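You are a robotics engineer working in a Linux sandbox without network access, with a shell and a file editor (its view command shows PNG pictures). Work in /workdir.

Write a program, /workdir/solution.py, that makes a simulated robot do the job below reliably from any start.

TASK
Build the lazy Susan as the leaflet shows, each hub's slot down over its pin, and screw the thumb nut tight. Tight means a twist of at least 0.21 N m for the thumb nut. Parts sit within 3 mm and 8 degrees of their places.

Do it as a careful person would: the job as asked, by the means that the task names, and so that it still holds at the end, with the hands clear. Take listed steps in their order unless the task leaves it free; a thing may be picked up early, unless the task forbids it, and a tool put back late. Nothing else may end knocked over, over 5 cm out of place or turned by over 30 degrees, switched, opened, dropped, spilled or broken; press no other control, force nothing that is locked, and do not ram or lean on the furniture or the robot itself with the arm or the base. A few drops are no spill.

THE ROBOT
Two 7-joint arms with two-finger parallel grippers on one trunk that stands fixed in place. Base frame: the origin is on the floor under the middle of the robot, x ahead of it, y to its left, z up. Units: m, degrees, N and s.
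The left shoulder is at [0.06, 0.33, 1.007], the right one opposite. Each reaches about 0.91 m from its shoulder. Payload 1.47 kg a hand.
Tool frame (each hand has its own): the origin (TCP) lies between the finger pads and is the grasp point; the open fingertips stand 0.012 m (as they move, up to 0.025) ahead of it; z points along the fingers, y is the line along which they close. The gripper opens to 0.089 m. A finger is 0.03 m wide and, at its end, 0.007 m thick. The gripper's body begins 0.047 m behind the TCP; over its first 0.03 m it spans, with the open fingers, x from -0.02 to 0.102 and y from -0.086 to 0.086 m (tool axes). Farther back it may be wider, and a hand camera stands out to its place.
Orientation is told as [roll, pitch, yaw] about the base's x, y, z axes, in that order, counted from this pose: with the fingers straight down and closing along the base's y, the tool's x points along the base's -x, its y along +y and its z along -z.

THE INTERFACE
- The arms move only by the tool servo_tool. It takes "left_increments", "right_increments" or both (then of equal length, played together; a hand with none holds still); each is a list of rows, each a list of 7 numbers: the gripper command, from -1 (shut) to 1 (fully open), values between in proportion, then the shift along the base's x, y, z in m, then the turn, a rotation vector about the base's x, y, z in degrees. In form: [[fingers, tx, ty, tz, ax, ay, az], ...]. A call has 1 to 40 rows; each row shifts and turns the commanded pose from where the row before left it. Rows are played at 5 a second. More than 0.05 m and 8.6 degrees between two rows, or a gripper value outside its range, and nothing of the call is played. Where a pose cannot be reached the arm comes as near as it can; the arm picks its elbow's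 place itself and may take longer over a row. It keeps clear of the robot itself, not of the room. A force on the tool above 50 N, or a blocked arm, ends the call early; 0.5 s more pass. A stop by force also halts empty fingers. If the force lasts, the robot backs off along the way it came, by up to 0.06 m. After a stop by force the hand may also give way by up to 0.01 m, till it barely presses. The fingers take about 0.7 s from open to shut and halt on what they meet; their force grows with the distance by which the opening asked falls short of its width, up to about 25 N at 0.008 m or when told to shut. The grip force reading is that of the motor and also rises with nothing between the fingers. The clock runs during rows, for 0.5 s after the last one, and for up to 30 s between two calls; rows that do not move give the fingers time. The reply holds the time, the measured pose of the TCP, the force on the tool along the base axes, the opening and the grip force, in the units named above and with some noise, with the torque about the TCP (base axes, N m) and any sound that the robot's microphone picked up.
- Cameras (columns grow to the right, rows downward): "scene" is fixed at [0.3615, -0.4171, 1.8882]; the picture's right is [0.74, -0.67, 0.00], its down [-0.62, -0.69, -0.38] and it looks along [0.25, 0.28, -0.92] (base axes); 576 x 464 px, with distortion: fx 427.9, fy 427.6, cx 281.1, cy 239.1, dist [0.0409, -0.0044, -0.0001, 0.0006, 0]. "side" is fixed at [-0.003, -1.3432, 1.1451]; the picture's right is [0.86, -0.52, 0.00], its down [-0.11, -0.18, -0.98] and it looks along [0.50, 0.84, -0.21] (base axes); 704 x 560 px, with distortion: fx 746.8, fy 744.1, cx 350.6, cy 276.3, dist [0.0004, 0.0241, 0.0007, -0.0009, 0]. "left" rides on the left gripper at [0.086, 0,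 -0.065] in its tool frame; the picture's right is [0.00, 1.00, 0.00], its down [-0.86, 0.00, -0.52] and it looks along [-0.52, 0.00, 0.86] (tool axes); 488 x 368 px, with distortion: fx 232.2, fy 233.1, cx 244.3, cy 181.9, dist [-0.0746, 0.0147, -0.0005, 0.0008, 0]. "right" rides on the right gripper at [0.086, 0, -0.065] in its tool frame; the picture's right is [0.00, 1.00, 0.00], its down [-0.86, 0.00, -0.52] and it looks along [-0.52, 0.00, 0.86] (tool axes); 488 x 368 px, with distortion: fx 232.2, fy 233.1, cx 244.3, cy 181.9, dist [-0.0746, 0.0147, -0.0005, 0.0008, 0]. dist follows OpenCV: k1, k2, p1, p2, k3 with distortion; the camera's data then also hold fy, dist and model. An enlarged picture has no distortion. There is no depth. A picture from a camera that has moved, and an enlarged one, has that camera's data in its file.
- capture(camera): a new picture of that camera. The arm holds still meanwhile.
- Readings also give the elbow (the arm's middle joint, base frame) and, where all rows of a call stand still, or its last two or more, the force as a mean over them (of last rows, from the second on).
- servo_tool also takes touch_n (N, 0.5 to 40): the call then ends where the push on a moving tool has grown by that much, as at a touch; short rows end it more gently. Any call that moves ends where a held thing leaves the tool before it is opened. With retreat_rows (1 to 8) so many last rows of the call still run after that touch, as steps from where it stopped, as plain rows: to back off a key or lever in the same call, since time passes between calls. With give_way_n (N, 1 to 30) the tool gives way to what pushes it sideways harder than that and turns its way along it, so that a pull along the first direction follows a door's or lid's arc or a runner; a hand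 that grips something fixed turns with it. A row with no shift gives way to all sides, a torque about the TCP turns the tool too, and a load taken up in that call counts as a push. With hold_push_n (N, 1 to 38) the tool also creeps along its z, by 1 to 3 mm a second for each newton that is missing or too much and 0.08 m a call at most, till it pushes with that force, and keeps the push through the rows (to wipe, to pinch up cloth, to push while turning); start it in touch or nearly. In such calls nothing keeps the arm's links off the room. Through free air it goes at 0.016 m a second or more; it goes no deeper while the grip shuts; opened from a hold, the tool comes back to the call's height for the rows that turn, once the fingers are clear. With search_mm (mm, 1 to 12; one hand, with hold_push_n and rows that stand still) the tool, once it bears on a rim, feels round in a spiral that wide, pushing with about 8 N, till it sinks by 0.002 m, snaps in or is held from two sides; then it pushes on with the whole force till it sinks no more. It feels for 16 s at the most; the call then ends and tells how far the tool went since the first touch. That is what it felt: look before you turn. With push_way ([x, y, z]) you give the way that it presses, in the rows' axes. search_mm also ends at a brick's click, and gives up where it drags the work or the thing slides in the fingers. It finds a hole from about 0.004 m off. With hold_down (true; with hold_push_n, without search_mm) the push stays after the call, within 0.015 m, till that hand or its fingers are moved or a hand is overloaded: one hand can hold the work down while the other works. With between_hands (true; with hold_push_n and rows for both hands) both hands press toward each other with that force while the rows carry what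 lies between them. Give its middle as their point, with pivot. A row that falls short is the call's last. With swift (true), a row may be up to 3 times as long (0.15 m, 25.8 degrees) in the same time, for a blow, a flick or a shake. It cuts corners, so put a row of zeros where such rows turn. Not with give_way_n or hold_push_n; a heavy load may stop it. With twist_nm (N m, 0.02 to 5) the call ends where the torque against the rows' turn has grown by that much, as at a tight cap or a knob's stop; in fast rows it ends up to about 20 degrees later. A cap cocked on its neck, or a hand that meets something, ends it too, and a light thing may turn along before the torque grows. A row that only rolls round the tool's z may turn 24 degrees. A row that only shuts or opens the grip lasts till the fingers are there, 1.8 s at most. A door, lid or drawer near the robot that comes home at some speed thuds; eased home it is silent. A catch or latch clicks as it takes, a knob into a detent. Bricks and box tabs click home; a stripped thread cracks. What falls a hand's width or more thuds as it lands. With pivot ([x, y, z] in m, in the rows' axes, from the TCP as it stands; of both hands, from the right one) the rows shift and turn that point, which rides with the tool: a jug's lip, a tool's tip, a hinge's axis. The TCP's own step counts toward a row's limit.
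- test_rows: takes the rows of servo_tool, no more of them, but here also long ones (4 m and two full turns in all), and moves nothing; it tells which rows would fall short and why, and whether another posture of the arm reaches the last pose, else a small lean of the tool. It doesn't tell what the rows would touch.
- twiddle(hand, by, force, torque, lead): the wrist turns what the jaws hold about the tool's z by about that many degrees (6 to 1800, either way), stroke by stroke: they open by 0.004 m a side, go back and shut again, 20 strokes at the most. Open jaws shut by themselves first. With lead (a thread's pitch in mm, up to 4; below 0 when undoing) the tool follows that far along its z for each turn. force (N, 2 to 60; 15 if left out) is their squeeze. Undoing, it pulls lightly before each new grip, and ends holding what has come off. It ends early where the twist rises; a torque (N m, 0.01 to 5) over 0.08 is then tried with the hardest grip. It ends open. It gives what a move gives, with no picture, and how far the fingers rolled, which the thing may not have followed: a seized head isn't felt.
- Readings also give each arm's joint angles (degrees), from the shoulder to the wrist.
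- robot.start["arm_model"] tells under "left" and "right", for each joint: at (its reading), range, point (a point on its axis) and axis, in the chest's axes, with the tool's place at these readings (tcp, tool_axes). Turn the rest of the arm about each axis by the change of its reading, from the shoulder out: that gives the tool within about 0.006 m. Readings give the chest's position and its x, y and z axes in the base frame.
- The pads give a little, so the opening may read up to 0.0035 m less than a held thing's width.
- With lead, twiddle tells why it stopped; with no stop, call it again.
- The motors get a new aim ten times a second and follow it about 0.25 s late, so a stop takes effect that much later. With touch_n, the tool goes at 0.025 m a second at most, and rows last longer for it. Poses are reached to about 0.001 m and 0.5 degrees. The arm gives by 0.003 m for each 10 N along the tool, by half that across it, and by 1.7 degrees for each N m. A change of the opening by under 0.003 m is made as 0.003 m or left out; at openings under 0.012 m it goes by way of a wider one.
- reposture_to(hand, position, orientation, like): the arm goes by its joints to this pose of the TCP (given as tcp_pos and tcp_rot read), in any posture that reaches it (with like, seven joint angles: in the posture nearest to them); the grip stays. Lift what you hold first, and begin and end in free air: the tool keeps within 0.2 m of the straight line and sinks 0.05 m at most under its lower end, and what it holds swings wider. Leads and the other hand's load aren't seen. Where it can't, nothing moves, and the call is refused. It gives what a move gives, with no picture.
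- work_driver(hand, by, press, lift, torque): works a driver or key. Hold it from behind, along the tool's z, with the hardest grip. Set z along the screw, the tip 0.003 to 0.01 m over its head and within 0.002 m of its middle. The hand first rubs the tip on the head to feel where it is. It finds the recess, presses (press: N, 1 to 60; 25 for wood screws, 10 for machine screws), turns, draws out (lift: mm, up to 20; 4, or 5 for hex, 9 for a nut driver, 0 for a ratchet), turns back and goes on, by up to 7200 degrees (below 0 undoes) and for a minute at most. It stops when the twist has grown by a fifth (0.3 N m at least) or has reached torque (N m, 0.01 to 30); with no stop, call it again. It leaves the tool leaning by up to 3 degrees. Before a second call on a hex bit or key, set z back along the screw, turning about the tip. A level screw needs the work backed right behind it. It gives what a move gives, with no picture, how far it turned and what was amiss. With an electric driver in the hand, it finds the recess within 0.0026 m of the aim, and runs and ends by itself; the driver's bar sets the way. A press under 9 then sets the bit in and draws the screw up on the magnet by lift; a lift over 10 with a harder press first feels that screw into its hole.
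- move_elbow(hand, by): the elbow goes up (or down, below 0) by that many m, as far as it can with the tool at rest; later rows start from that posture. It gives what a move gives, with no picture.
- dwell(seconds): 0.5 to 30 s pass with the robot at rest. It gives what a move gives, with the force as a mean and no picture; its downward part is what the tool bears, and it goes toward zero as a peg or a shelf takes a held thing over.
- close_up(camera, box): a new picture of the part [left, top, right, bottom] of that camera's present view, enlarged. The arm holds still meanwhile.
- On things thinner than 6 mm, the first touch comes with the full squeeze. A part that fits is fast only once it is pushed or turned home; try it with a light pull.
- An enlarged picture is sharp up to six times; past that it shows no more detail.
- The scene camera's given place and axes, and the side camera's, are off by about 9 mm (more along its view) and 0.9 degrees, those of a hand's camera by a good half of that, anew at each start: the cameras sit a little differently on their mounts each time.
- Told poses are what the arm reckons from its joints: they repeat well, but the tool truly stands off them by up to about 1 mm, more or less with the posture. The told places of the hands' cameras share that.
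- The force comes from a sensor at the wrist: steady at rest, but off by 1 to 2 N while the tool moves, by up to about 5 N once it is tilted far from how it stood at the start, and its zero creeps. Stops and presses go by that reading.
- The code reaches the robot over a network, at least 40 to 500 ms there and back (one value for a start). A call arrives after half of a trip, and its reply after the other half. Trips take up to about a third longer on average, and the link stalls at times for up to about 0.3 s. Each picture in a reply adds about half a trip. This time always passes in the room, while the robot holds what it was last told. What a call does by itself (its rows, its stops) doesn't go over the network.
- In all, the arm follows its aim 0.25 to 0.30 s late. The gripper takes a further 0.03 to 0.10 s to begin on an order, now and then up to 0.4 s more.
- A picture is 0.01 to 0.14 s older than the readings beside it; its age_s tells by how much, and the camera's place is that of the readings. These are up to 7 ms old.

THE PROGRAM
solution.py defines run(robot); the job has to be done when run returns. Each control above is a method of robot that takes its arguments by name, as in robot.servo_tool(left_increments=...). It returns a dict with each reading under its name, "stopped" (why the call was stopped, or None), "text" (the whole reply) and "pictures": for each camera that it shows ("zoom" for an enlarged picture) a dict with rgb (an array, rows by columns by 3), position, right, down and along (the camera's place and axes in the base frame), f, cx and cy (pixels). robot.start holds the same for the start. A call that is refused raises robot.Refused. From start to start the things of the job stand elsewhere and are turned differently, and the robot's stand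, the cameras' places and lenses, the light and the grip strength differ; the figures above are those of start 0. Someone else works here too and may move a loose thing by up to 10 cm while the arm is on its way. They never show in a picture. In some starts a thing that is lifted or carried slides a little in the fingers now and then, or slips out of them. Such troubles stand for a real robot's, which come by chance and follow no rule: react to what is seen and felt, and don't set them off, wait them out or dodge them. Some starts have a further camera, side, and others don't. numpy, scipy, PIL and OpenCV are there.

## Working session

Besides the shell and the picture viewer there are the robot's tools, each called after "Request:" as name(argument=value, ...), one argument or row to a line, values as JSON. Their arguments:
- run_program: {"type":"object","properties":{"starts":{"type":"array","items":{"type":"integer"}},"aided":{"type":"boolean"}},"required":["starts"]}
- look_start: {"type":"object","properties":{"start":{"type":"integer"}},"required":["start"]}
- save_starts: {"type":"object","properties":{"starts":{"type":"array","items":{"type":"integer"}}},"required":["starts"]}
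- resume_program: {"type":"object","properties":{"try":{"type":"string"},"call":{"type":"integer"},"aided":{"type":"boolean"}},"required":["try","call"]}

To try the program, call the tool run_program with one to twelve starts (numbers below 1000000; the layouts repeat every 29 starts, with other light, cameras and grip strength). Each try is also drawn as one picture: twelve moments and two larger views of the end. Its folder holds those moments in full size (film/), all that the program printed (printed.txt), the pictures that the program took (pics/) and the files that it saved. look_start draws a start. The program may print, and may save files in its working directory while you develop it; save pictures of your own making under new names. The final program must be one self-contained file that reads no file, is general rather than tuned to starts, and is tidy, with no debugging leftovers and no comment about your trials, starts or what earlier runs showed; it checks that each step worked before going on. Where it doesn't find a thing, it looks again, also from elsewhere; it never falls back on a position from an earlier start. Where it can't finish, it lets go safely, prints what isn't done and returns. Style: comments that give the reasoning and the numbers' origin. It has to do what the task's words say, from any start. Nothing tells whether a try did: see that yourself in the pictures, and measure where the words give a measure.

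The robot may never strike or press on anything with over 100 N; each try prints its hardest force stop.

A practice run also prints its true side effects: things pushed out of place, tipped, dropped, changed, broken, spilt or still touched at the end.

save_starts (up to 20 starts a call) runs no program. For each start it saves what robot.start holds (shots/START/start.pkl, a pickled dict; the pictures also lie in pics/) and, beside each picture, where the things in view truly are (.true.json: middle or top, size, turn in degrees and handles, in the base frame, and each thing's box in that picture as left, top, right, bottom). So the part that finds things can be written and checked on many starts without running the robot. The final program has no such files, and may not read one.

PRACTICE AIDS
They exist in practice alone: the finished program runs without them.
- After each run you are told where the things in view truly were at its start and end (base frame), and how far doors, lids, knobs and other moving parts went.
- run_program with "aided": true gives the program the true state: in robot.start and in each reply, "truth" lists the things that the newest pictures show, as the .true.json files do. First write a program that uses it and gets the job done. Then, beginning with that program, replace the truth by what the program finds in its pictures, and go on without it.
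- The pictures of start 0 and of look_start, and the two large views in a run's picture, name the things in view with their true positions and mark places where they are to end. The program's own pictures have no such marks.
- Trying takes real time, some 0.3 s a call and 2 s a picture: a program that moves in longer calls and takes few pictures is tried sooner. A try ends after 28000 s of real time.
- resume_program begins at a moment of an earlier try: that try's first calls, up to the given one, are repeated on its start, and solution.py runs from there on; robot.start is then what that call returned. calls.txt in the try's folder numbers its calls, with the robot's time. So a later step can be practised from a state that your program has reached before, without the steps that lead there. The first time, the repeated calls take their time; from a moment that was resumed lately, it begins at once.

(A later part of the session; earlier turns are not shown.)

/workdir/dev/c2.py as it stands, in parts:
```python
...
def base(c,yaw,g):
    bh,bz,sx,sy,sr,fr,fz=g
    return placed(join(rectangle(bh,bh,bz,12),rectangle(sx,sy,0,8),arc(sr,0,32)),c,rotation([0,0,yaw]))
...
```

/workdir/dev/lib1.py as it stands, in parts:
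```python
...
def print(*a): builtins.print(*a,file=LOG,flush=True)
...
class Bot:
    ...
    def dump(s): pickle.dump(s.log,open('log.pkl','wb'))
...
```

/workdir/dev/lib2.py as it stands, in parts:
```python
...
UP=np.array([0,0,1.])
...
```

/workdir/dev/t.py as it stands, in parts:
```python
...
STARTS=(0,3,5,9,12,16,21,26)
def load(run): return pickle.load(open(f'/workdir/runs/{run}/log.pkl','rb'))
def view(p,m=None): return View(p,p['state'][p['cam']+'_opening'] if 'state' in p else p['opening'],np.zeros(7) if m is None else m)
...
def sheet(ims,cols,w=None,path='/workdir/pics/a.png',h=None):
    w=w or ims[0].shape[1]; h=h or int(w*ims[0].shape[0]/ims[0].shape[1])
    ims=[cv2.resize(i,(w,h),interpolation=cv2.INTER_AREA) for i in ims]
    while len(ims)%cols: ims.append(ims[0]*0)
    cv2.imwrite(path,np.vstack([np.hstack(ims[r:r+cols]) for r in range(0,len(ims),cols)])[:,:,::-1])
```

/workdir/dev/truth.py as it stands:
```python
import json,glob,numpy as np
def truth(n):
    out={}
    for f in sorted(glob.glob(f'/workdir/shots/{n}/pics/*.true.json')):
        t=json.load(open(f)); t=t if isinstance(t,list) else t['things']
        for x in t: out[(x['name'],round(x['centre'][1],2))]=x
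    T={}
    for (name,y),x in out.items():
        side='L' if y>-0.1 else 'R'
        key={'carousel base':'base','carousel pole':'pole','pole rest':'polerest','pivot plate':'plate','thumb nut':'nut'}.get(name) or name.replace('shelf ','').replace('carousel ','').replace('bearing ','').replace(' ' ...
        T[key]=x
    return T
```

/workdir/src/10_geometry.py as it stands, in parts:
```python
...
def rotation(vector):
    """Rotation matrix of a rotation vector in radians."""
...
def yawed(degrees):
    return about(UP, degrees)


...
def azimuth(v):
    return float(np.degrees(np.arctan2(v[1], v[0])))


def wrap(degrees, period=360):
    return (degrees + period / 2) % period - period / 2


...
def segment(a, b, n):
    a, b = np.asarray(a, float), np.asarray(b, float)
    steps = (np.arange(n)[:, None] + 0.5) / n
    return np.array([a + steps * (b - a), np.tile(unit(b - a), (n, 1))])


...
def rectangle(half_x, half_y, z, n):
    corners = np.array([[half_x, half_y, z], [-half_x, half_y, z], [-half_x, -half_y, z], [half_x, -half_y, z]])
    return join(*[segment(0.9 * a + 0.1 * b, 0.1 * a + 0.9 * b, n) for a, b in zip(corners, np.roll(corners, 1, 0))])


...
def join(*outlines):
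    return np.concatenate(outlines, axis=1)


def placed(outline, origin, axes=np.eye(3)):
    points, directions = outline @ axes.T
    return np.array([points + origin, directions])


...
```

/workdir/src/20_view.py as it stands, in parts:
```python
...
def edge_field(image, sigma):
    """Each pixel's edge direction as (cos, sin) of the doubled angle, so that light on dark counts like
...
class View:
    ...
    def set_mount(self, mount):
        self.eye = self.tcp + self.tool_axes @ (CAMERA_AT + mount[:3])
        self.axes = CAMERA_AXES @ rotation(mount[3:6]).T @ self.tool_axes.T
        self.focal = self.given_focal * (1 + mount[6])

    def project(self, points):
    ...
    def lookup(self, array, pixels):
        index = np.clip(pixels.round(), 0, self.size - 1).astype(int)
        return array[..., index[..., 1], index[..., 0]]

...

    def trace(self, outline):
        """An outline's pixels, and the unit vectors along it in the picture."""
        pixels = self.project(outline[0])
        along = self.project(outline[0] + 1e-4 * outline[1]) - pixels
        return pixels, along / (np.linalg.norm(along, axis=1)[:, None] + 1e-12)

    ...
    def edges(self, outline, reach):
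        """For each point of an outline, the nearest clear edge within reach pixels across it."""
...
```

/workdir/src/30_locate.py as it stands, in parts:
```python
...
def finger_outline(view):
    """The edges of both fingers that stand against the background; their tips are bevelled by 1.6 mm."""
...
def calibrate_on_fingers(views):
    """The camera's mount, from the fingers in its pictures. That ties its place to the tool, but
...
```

```bash
cd /workdir/src; cat > 35_spot.py <<'E'

# ---------------------------------------------------------------- spotting loose things

# The part of the table that the arms reach; the leaflet stands behind it.
AREA = np.array([[0.515, -0.72], [1.01, 0.56]])

# A top face's (brightness, blueness), as logarithms of its ratio to the brown table's: that cancels
# exposure and colour cast.
WHITE, BLUE, GREY, BLACK = (0.8, 0.38), (0.23, 0.93), (0.08, 0.39), (-0.5, 0.39)
COLOUR = {"hub": WHITE, "ring": BLUE, "collar": GREY, "plate": WHITE, "nut": BLACK}

# place is the middle of the underside for round parts, of the axis for pins and the pole, and of
# the socket's top for the base. yaw is the way that a pin or the pole lies, or the base's x.
Sighting = namedtuple("Sighting", "kind place yaw score")


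class Overhead:
    """A picture redrawn as a map with square cells, true to scale at the height z."""

    def __init__(self, view, z, cell):
        self.cell = cell
        # Farther than 0.42 m from the camera a pixel spans over 2 mm, too much for the small parts.
        reach = 0.42 if cell < 0.002 else 0.7
        low, high = np.maximum(AREA[0], view.eye[:2] - reach), np.minimum(AREA[1], view.eye[:2] + reach)
        self.cells = np.stack(np.meshgrid(*[np.arange(a, b, cell) for a, b in zip(low, high)], [z], indexing="ij"), -1)[:, :, 0]
        rays = self.cells - view.eye
        distance = np.linalg.norm(rays, axis=2)
        pixels = view.project(self.cells)
        # Far off its axis the lens formula folds back into the picture.
        valid = (rays @ view.axes[2] > 0.5 * distance) & (distance < reach)
        self.seen = (view.lookup(view.clear, pixels) * valid).astype(np.float32)
        self.colours = view.colours(pixels)
        r, g, b = np.moveaxis(np.log((self.colours + 2) / (view.table_colour() + 2)), -1, 0).astype(np.float32)
        self.brightness, self.blueness, self.greenness = (r + g + b) / 3, b - r, g - (r + b) / 2

    def stencil(self, reach, yaw=0.0):
        """Offsets along and across yaw of the cells round a middle one, and their distances."""
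        steps = np.arange(-int(reach / self.cell), int(reach / self.cell) + 1) * self.cell
        x, y = np.tensordot(yawed(-yaw)[:2, :2], np.meshgrid(steps, steps, indexing="ij"), 1)
        return x, y, np.hypot(x, y) + 1e-9

    def total(self, image, weights):
        return cv2.filter2D(image * self.seen, -1, weights.astype(np.float32), borderType=cv2.BORDER_CONSTANT)

    def mean(self, image, shape):
        """The mean of what is seen of a shape, laid round each cell; it fades where under 60% is seen."""
        return self.total(image, shape) / np.maximum(self.total(1, shape), 0.6 * shape.sum())

    def roundness(self, *radii):
        """For each radius, how much of a circle round each cell runs along edges."""
        field = edge_field(self.colours, 1.0)
        x, y, r = self.stencil(max(radii) + 3 * self.cell)
        for radius in radii:
            ring = np.exp(-0.5 * ((r - radius) / (0.55 * self.cell)) ** 2)
            along = self.total(field[0], ring * (y * y - x * x) / r ** 2) + self.total(field[1], ring * 2 * x * y / r ** 2)
            yield along / np.maximum(self.total(1, ring), 0.75 * ring.sum())

    def best_yaw(self, shade, yaws, reach, inside, outside):
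        """By how much shade is higher in a shape than round it, at the yaw that suits each cell best."""
        scores = []
        for yaw in yaws:
            x, y, _ = self.stencil(reach, yaw)
            body, border = inside(np.abs(x), np.abs(y)), outside(np.abs(x), np.abs(y))
            scores.append(self.total(shade, body / body.sum() - border / border.sum()))
        return np.max(scores, 0), np.asarray(yaws)[np.argmax(scores, 0)]

    def peaks(self, kind, score, least, apart, drop=0.0, yaws=None):
        score, found = score.copy(), []
        while score.max() > least and len(found) < 4:
            at = np.unravel_index(score.argmax(), score.shape)
            found.append(Sighting(kind, self.cells[at] - drop * UP, 0.0 if yaws is None else yaws[at], score[at]))
            score[np.linalg.norm(self.cells - self.cells[at], axis=2) < apart] = -1
        return found


def spot_small_round(view, kind, floor):
    """An edge round the top, one round the bore, and the right colour between them."""
    part = ROUND[kind]
    chart = Overhead(view, floor + part.height, 0.00125)
    outer, inner = chart.roundness(part.radius, part.bore)
    r = chart.stencil(part.radius)[2]
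    face = (r > part.bore + 0.0015) & (r < part.radius - 0.0015)
    off = np.hypot((chart.mean(chart.brightness, face) - COLOUR[kind][0]) / 0.4,
                   (chart.mean(chart.blueness, face) - COLOUR[kind][1]) / 0.3)
    return chart.peaks(kind, (0.7 * outer + 0.3 * inner) * np.exp(-0.25 * off ** 4), 0.68, 0.03, part.height)


def spot_shelf(view, floor):
    """An edge along the rim, and white within it."""
    chart = Overhead(view, floor + TRAY_HEIGHT, 0.003)
    rim, = chart.roundness(TRAY_R)
    white = chart.mean(np.clip(chart.blueness / 0.25, 0, 1), chart.stencil(0.1)[2] < 0.1)
    return chart.peaks("shelf", rim * white, 0.55, 0.2, TRAY_HEIGHT)


def spot_pin(view, z):
    """Brass is greener and less blue than both the table and the wooden rest."""
    chart = Overhead(view, z, 0.00125)
    brass = np.clip((2 * chart.greenness - chart.blueness) / 0.7, 0, 1)
    # The outside takes in the line's continuation, so that the tan board's edge does not pass.
    score, yaws = chart.best_yaw(
        brass, np.arange(-90, 90, 7.5), 0.045, lambda x, y: (x < PIN_HALF) & (y < 0.0025),
        lambda x, y: ((x < PIN_HALF) & (np.abs(y - 0.007) < 0.0015)) | ((np.abs(x - 0.036) < 0.008) & (y < 0.005)))
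    return chart.peaks("pin", score, 0.45, 0.04, yaws=yaws)


def spot_pole(view, z):
    """The polished pole mirrors the grey ceiling along its top."""
    chart = Overhead(view, z, 0.003)
    half = POLE_LENGTH / 2
    score, yaws = chart.best_yaw(
        np.clip(chart.blueness / 0.3, 0, 1), np.arange(0, 180, 3), 0.16, lambda x, y: (x < half) & (y < 0.007),
        lambda x, y: (x < half + 0.045) & (y < 0.025) & ((x > half + 0.025) | (y > 0.013)))
    return chart.peaks("pole", score * (chart.cells[..., 0] < 0.9), 0.5, 0.2, yaws=yaws)


def spot_base(view):
    """A square tan board with a white socket in its middle."""
    chart = Overhead(view, BASE_TOP, 0.003)
    tan = ((chart.brightness > 0.15) & (chart.blueness < 0.1)).astype(np.float32)
    score, yaws = chart.best_yaw(
        tan, np.arange(-45, 45, 3), 0.175, lambda x, y: np.abs(np.maximum(x, y) - BASE_HALF + 0.006) < 0.006,
        lambda x, y: np.abs(np.maximum(x, y) - BASE_HALF - 0.006) < 0.006)
    socket = chart.mean(chart.brightness, chart.stencil(0.03)[2] < 0.03) > 0.4
    return chart.peaks("base", score * socket, 0.45, 0.2, BASE_TOP - SOCKET_TOP, yaws)


def spot(view, kind, floor=TABLE):
    if kind == "base":
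        return spot_base(view)
    if kind == "pole":
        return spot_pole(view, POLE_ON_REST)
    if kind == "pin":
        return spot_pin(view, floor + PIN_ON_REST - TABLE)
    return spot_shelf(view, floor) if kind == "shelf" else spot_small_round(view, kind, floor)

E
python3 - <<'E'
s=open('20_view.py').read()
s=s.replace('''    def trace(self, outline):''','''    def table_colour(self):
        """Most things are greyer than the brown table, and the tan board is brighter."""
        points = np.stack(np.meshgrid(*np.linspace(AREA[0], AREA[1], 120).T, [TABLE]), -1).reshape(-1, 3)
        rays, pixels = points - self.eye, self.project(points)
        seen = (rays @ self.axes[2] > 0.5 * np.linalg.norm(rays, axis=1)) & (self.lookup(self.clear, pixels) > 0)
        colours = self.colours(pixels[seen]) + 1 if seen.sum() > 20 else self.smooth.reshape(-1, 3) + 1
        redness = colours[:, 0] / colours[:, 2]
        brown = colours[redness >= 0.8 * np.percentile(redness, 80)]
        return np.median(brown[brown.sum(1) <= np.percentile(brown.sum(1), 60)], 0)

    def trace(self, outline):''')
open('20_view.py','w').write(s)
E
cd ../dev; cat > s2.py <<'E'
from t import *
from collections import Counter
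M=pickle.load(open('M.pkl','rb')); st={}; tm={}; fal={}; mis={}
for s in STARTS:
  L=load(f'030_start{s}'); T=truth(s)
  for i,p in enumerate(L):
    if p['tag'] not in sys.argv[1].split(','): continue
    v=view(p,M[s,p['cam']])
    for kind in sys.argv[2].split(','):
        t0=time.time()
        F=spot(v,kind); tm.setdefault(kind,[]).append(time.time()-t0)
        G=[t for k,t in T.items() if k.rstrip('LR')==kind]; hit=set()
        for f in F:
            d=[np.linalg.norm(f.place[:2]-t['centre'][:2]) for t in G]; j=np.argmin(d)
            if d[j]<0.03: hit.add(j); st.setdefault(kind,[]).append((f.score,d[j]*1e3,abs(wrap(f.yaw-G[j]['yaw']-90,180 if kind!='base' else 90)) if kind not in ROUND else 0))
            else: fal.setdefault((kind,''.join([k.rstrip('LR') for k,t in T.items() if np.linalg.norm(f.place[:2]-t['centre'][:2])<0.045])),[]).append((round(float(f.score),2),s,i,*np.round(f.place[:2],2).tolist()))
        for j,t in enumerate(G):
            r={'pin':0.025,'pole':0.11,'base':0.11,'shelf':0.128}.get(kind) or ROUND[kind].radius
            o=arc(r,0,30) if kind!='pole' else segment([0,-r,0],[0,r,0],30)
            vis=v.lookup(v.clear,v.project(placed(o,np.r_[t['centre'][:2],t['foot_top_z'][1]])[0])).mean(); dist=np.linalg.norm(v.eye-t['centre'])
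            if j not in hit and vis>0.85 and dist<0.38+(r>0.1)*0.2: mis.setdefault(kind,[]).append((s,i,round(float(dist),2),round(float(vis),2)))
for k,a in st.items(): print(k,len(a),*[np.round(np.percentile(np.array(a)[:,i],[0,10,50,100]),2) for i in range(3)],'%.2fs'%np.mean(tm[k]))
for k,a in fal.items(): print('false',k,len(a),sorted(a)[::-1][:3])
for k,a in mis.items(): print('miss',k,len(a),a[:5])
E
python3 s2.py survey hub,ring,shelf,collar,plate,nut,pin,pole,base;  python3 s2.py pin,hub,shelf,last,pole,cal hub,ring,shelf,collar,plate,nut,pin,pole,base
```

```text
hub 31 [0.95 0.97 0.98 0.99] [0.07 0.35 0.79 2.82] [0. 0. 0. 0.] 0.16s
ring 26 [0.79 0.9  0.96 0.97] [0.25 0.49 1.02 2.08] [0. 0. 0. 0.] 0.15s
shelf 32 [0.91 0.98 0.99 0.99] [0.   0.46 1.75 5.39] [0. 0. 0. 0.] 0.04s
collar 27 [0.8  0.82 0.87 0.93] [0.25 0.77 1.15 2.93] [0. 0. 0. 0.] 0.14s
plate 10 [0.97 0.97 0.98 0.99] [0.3  0.46 0.85 1.55] [0. 0. 0. 0.] 0.16s
pin 29 [0.47 0.67 0.82 0.88] [ 0.45  0.7   1.45 11.26] [ 0.   0.5  2.5 10. ] 0.32s
nut 10 [0.77 0.78 0.8  0.82] [0.56 0.56 0.97 1.75] [0. 0. 0. 0.] 0.14s
pole 16 [0.67 0.76 0.83 0.9 ] [ 1.01  2.    6.08 19.72] [0. 0. 1. 2.] 0.30s
base 16 [0.85 0.86 0.89 0.93] [0.   0.71 2.19 3.91] [0. 0. 1. 1.] 0.16s
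false ('pole', '') 13 [(0.7, 3, 3, 0.81, 0.19), (0.65, 21, 3, 0.79, 0.2), (0.64, 9, 3, 0.79, 0.17)]
false ('plate', 'hub') 7 [(0.79, 16, 1, 0.64, -0.41), (0.77, 3, 1, 0.66, -0.38), (0.73, 16, 3, 0.64, -0.41)]
false ('pin', '') 1 [(0.47, 3, 2, 0.68, 0.01)]
false ('pole', 'shelf') 4 [(0.64, 26, 3, 0.8, 0.19), (0.64, 12, 2, 0.9, -0.38), (0.61, 16, 2, 0.89, -0.39)]
false ('hub', 'base') 6 [(0.82, 12, 2, 0.74, -0.09), (0.81, 9, 3, 0.77, -0.09), (0.8, 12, 3, 0.74, -0.06)]
pin 104 [0.49 0.59 0.85 0.97] [ 0.25  0.52  1.28 14.02] [0.  0.5 2.5 9.5] 0.49s
base 87 [0.46 0.56 0.71 0.93] [0.   0.   2.24 5.22] [0. 0. 1. 2.] 0.18s
shelf 108 [0.56 0.77 0.94 0.99] [0.   1.   3.03 9.07] [0. 0. 0. 0.] 0.05s
hub 53 [0.68 0.81 0.98 0.99] [0.25 0.56 1.5  3.15] [0. 0. 0. 0.] 0.19s
ring 49 [0.69 0.83 0.95 0.97] [0.23 0.48 1.04 3.35] [0. 0. 0. 0.] 0.18s
pole 19 [0.5  0.65 0.81 0.93] [ 2.31  5.39 12.17 24.31] [0. 0. 1. 2.] 0.33s
collar 29 [0.76 0.81 0.87 0.93] [0.25 0.53 1.06 3.2 ] [0. 0. 0. 0.] 0.17s
nut 13 [0.75 0.79 0.82 0.83] [0.5  0.56 0.79 1.58] [0. 0. 0. 0.] 0.17s
plate 10 [0.76 0.96 0.98 0.99] [0.25 0.36 0.74 1.47] [0. 0. 0. 0.] 0.20s
false ('pole', '') 96 [(0.8, 26, 15, 0.71, 0.02), (0.72, 21, 7, 0.77, -0.38), (0.72, 5, 7, 0.86, -0.37)]
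false ('pole', 'shelf') 19 [(0.66, 5, 17, 0.76, 0.24), (0.65, 21, 8, 0.8, -0.48), (0.63, 3, 17, 0.78, 0.28)]
false ('hub', 'base') 48 [(0.82, 12, 8, 0.74, -0.06), (0.82, 0, 17, 0.79, -0.12), (0.82, 0, 7, 0.79, -0.1)]
false ('plate', 'hub') 10 [(0.77, 16, 10, 0.64, -0.41), (0.74, 16, 13, 0.64, -0.41), (0.74, 3, 13, 0.66, -0.38)]
false ('pin', '') 22 [(0.62, 3, 19, 0.68, 0.01), (0.62, 0, 21, 0.7, 0.03), (0.58, 26, 21, 0.73, 0.02)]
false ('plate', 'base') 1 [(0.69, 3, 5, 0.79, -0.1)]
false ('shelf', '') 1 [(0.58, 3, 14, 0.83, -0.39)]
false ('pin', 'polepolerest') 3 [(0.55, 5, 6, 0.58, -0.03), (0.5, 26, 6, 0.57, -0.04), (0.46, 12, 15, 0.58, -0.17)]
false ('pin', 'pinpinrest') 1 [(0.46, 5, 21, 0.73, 0.01)]
false ('pole', 'ring') 1 [(0.58, 12, 6, 0.59, 0.2)]
false ('pole', 'pinpinrest') 2 [(0.66, 12, 14, 0.62, -0.26), (0.52, 16, 14, 0.63, -0.28)]
false ('pole', 'polepolerest') 3 [(0.64, 21, 10, 0.59, -0.15), (0.63, 12, 15, 0.57, -0.17), (0.54, 12, 19, 0.58, -0.1)]
false ('hub', '') 1 [(0.71, 12, 19, 0.75, -0.11)]
false ('pin', 'pin') 2 [(0.59, 26, 19, 0.65, 0.02), (0.55, 12, 21, 0.68, 0.04)]
false ('pole', 'hub') 1 [(0.54, 16, 6, 0.57, 0.07)]
miss pin 3 [(3, 6, 0.29, 1.0), (21, 7, 0.33, 1.0), (21, 15, 0.36, 1.0)]
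```

```bash
cd /workdir/src; python3 - <<'E'
s=open('35_spot.py').read()
a=s.index("    def best_yaw"); b=s.index("    def peaks")
s=s[:a]+'''    def best_yaw(self, shade, yaws, reach, shapes):
        """By how much shade is higher in the first of shapes(x, y) than in each of the others,
        at the yaw that suits each cell best."""
        scores = []
        for yaw in yaws:
            body, *borders = shapes(*self.stencil(reach, yaw)[:2])
            scores.append(np.min([self.total(shade, body / body.sum() - b / b.sum()) for b in borders], 0))
        return np.max(scores, 0), np.asarray(yaws)[np.argmax(scores, 0)]

'''+s[b:]
a=s.index("def spot_pin"); b=s.index("def spot(view")
s=s[:a]+'''def bar(half_length, half_width):
    """A bar, the strips on its two sides, and its continuation, so that a long edge does not pass."""
    def shapes(x, y):
        beside = [(np.abs(x) < half_length) & (np.abs(y - s * 2.8 * half_width) < 0.7 * half_width) for s in (1, -1)]
        beyond = (np.abs(np.abs(x) - 1.4 * half_length) < 0.15 * half_length) & (np.abs(y) < 1.5 * half_width)
        return [(np.abs(x) < half_length) & (np.abs(y) < half_width), *beside, beyond]
    return shapes


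def spot_pin(view, z):
    """Brass is greener and less blue than both the table and the wooden rest."""
    chart = Overhead(view, z, 0.00125)
    brass = np.clip((2 * chart.greenness - chart.blueness) / 0.7, 0, 1)
    score, yaws = chart.best_yaw(brass, np.arange(-90, 90, 10), 0.04, bar(PIN_HALF, 0.0025))
    return chart.peaks("pin", score, 0.42, 0.04, yaws=yaws)


def spot_pole(view, z):
    """The polished pole mirrors the grey ceiling along its top."""
    chart = Overhead(view, z, 0.003)
    score, yaws = chart.best_yaw(np.clip(chart.blueness / 0.3, 0, 1), np.arange(0, 180, 3), 0.18, bar(POLE_LENGTH / 2, 0.007))
    return chart.peaks("pole", score * (chart.cells[..., 0] < 0.9), 0.5, 0.2, yaws=yaws)


def spot_base(view):
    """A square tan board with a white socket in its middle."""
    def within_and_without(x, y):
        return [np.abs(np.maximum(np.abs(x), np.abs(y)) - BASE_HALF - s) < 0.006 for s in (-0.006, 0.006)]

    chart = Overhead(view, BASE_TOP, 0.003)
    tan = ((chart.brightness > 0.15) & (chart.blueness < 0.1)).astype(np.float32)
    score, yaws = chart.best_yaw(tan, np.arange(-45, 45, 3), 0.175, within_and_without)
    socket = chart.mean(chart.brightness, chart.stencil(0.03)[2] < 0.03) > 0.4
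    return chart.peaks("base", score * socket, 0.45, 0.2, BASE_TOP - SOCKET_TOP, yaws)


'''+s[b:]
open('35_spot.py','w').write(s)
E
cd ../dev; python3 s2.py survey,pin,hub,shelf,last,pole,cal pin,pole; cat > c7.py <<'E'
from t import *
L=load('006_start7'); M=pickle.load(open('M.pkl','rb'))
for h in('right','left'):
    V=[view(p) for p in L if p['cam']==h and p['tag'] in('open','f0.044','f0.02')]; m,q=calibrate_on_fingers(V); print(m,q)
    W=[view(p,m) for p in L if p['cam']==h and p['tag']=='mv']
    def model(x,v):
        v.set_mount(x[:7])
        return finger_outline(v) if v in V else placed(join(rectangle(*SLOT_HALF,0,8),arc(SOCKET_R,0,32)),x[7:10],rotation([0,0,x[10]]))
    x,q=fit(V+W,model,np.r_[m,0.737,-0.105,SOCKET_TOP,-0.03],[0.005]*3+[0.015]*3+[0.002,0.01,0.01,0.0006,0.05],(14,10,8,5,3,2,2)); print(x,q); M[7,h]=x[:7]
pickle.dump(M,open('M.pkl','wb'))
for r in('009','010','011','012','013','015','017','018','019','020','022','023'):
    print(r,' '.join(f"{i}{p['cam'][0]}:{p['tag']}" for i,p in enumerate(load(r+'_start7'))))
E
python3 c7.py
```

```text
pin 127 [0.43 0.55 0.81 0.95] [ 0.12  0.54  1.51 19.1 ] [ 0.  0.  2. 12.] 0.90s
pole 33 [0.52 0.62 0.74 0.87] [ 1.01  2.35  8.3  29.02] [0. 0. 1. 2.] 0.88s
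false ('pin', '') 15 [(0.59, 3, 19, 0.68, 0.01), (0.53, 12, 12, 0.79, -0.2), (0.52, 26, 21, 0.73, 0.02)]
false ('pole', 'polepolerest') 4 [(0.74, 5, 7, 0.57, -0.03), (0.62, 5, 6, 0.57, -0.02), (0.56, 21, 10, 0.59, -0.15)]
false ('pole', '') 6 [(0.65, 26, 15, 0.72, 0.02), (0.61, 12, 15, 0.57, -0.19), (0.56, 12, 4, 0.9, -0.27)]
false ('pin', 'polepolerest') 2 [(0.51, 26, 6, 0.57, -0.04), (0.43, 12, 14, 0.58, -0.17)]
false ('pin', 'pin') 2 [(0.49, 12, 21, 0.68, 0.04), (0.43, 26, 19, 0.65, 0.01)]
miss pin 9 [(3, 4, 0.26, 1.0), (3, 6, 0.29, 1.0), (5, 4, 0.26, 1.0), (5, 6, 0.29, 1.0), (5, 16, 0.26, 1.0)]
miss pole 1 [(5, 7, 0.24, 0.93)]
[-0.0029  0.0007  0.0013 -0.004  -0.0005  0.0041 -0.    ] 1.0
[-0.0028  0.0006  0.0011 -0.0058 -0.0004  0.0046  0.0033  0.738  -0.1047  0.7813 -0.0343] 0.09375
[-0.0016  0.0026  0.0024  0.0027 -0.001  -0.0017 -0.    ] 1.0
[-0.0011  0.0028  0.0028  0.0042 -0.0069 -0.0004  0.0037  0.7363 -0.1064  0.7821 -0.0391] 0.15625
009 0r:hover 1l:obs 2l:obs 3l:obs 4l:obs
010 0l:obs 1l:in 2l:free 3r:pin 4r:pin 5r:pin 6r:hole 7r:top 8r:top
011 0r:pre 1r:grip 2r:own 3l: 4l:obs 5s:
012 0r:own 1l:obs 2l:obs 3r:own 4l:obs
013 0l:obs 1r:own 2r:hubfar 3r:hubfar 4r:hubover 5r:hubheld 6r:hubhover 7l:hubhoverobs 8r:hubhover2 9r:hubseat 10r:hubleft
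015 0l:obs 1l:obs 2l:obs 3l:obs 4r:own
017 0r:hubfar 1r:hubfar 2r:hubover 3r:hubheld 4r:hubhover 5r:hubhover2 6r:hubseat 7r:hubleft 8r:ringfar 9r:ringfar 10r:ringover 11r:ringheld 12r:ringhover 13r:ringhover2 14r:ringseat 15r:ringleft 16r:shelffar 17r:shelffar 18r:shelfover 19r:shelfheld 20r:shelfhover 21r:shelfhover2 22r:shelfseat 23r:shelfleft 24r:collarfar 25r:collarfar 26r:collarover 27r:collarheld 28r:collarhover 29r:collarhover2 30r:collarseat 31r:collarleft
018 0r:hole 1r:hole 2r: 3l:pinfar 4l:pinfar 5l:pre 6r:clear 7s: 8s: 9l:own 10r:obs 11s:
019 0r:hole 1l:pre 2l:held 3l:own 4r:obs
020 0r:obs 1r:obs 2r:own 3l:hubfar 4l:hubfar 5l:hubover 6l:hubheld 7l:hubhover 8l:hubhover2 9l:hubseat 10l:hubleft 11l:ringfar 12l:ringfar 13l:ringover 14l:ringheld 15l:ringhover 16l:ringhover2 17l:ringseat 18l:ringleft 19l:shelffar 20l:shelffar 21l:shelfover 22l:shelfheld 23l:shelfhover 24l:shelfhover2 25l:shelfseat 26l:shelfleft 27l:collarfar 28l:collarfar 29l:collarover 30l:collarheld 31l:collarhover 32l:collarhover2 33l:collarseat 34l:collarleft 35l:platefar 36l:platefar 37l:plateover 38l:plateheld 39l:platehover 40l:platehover2 41l:plateseat 42l:plateleft 43l:top
022 0l:obs 1l:obs 2l:obs 3l:obs 4r:own 5r:own
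023 0r:nutfar 1r:nutfar 2r:nutover 3r:nutheld 4r:hover 5l:obs 6l:obs 7l:obs 8l:obs 9l:obs 10l:obs 11l:obs 12l:obs
```

```bash
cd /workdir/dev; python3 - <<'E'
from t import *
A=load('017_start7'); B=load('020_start7'); C=load('023_start7'); D=load('010_start7')
P=[A[3],A[4],A[6],A[7], A[11],A[12],A[17],A[19], A[20],A[23],A[25],A[27], A[28],B[36],B[38],B[39], C[1],C[3],C[4],B[43], D[7],D[8],C[5],B[42]]
sheet([p['rgb'] for p in P],4,470)
E
```

```text
(no output)
```

View /workdir/pics/a.png

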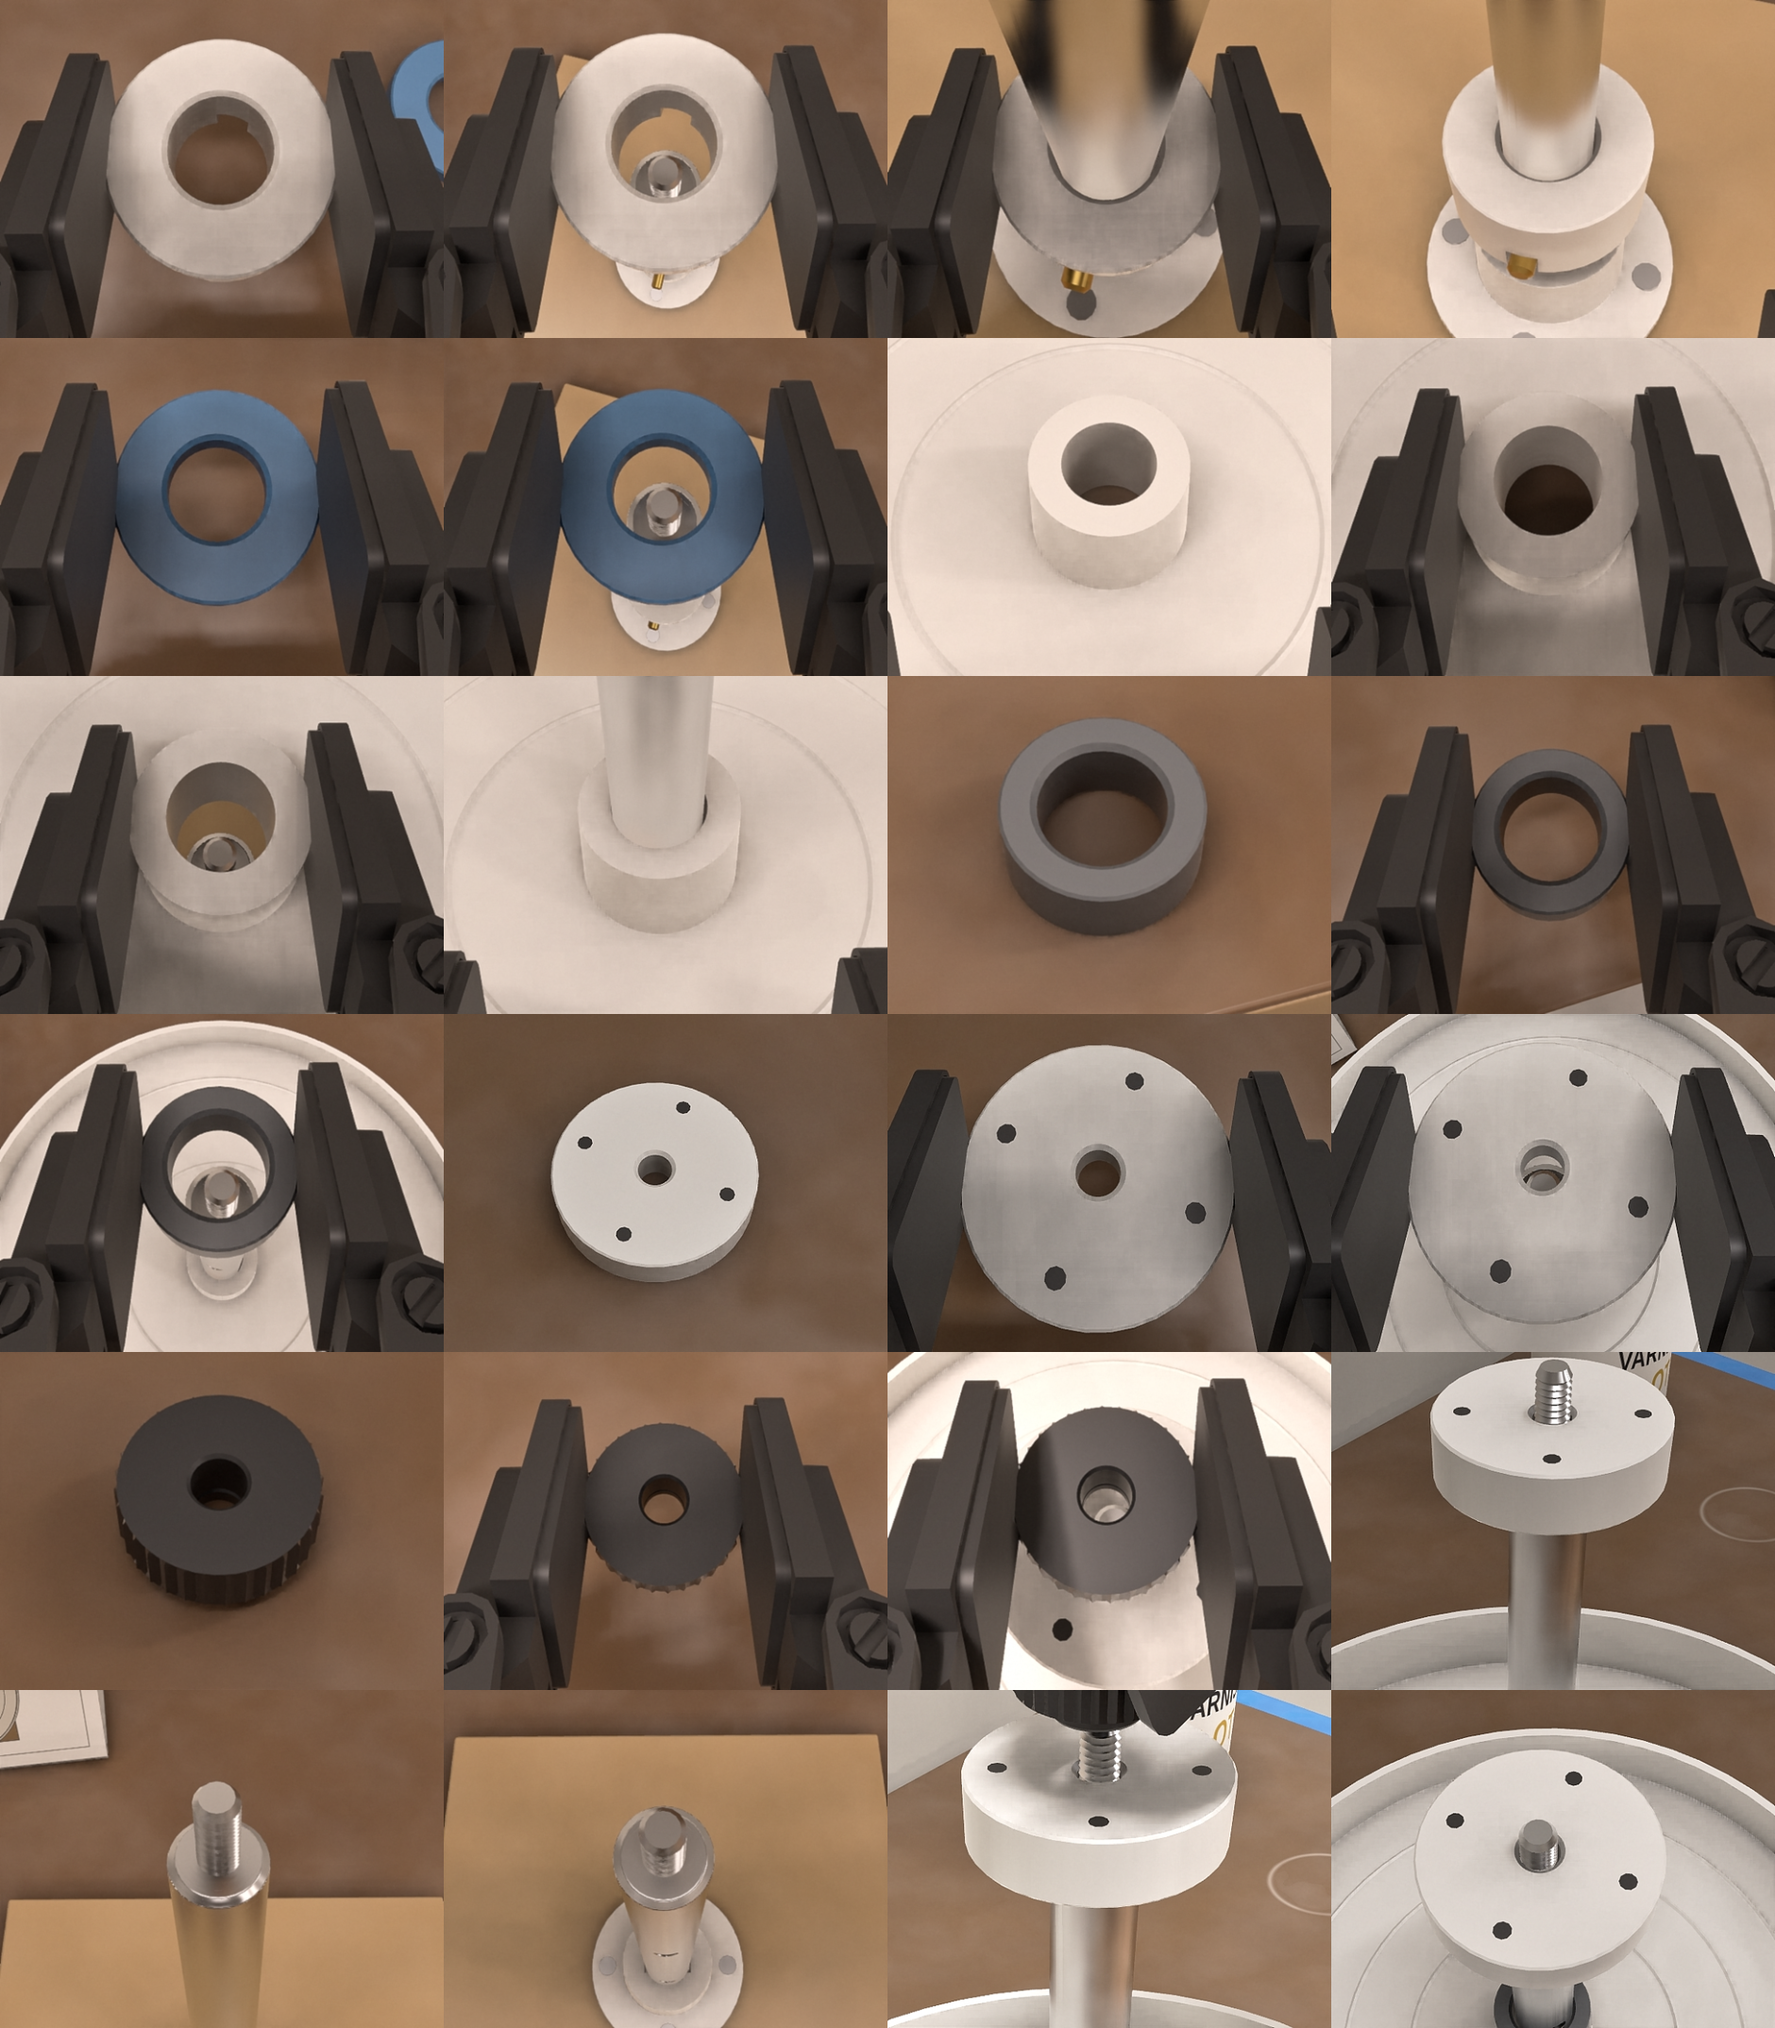

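```bash
cd /workdir/dev; python3 - <<'E'
from t import *
G=lambda r,*i:[load(r+'_start7')[k] for k in i]
P=G('011',2,4)+G('012',0,1)+G('019',0,3,4)+G('020',0,2)+G('022',1,4)+G('009',2)
sheet([p['rgb'] for p in P],4,470)
for p in P: v=view(p); print(v.tcp,round(azimuth(v.tool_axes[:,2])),round(p['f']),end='; ')
E
```

```text
[ 0.6815 -0.1035  0.8218] -2 835; [0.6995 0.0304 0.8198] -50 797; [ 0.6999 -0.1034  0.8216] -2 773; [0.6997 0.0301 0.8195] -50 796; [ 0.6609 -0.1893  0.9247] 45 990; [ 0.6805 -0.0874  0.9307] -26 832; [ 0.6608 -0.1889  0.9249] 45 948; [ 0.6607 -0.1887  0.9248] 45 948; [ 0.6256 -0.1009  0.9423] -2 843; [0.6996 0.0302 0.8197] -50 982; [ 0.699  -0.1038  0.8085] -2 758; [ 0.6206 -0.0903  0.8003] -15 761; 
```

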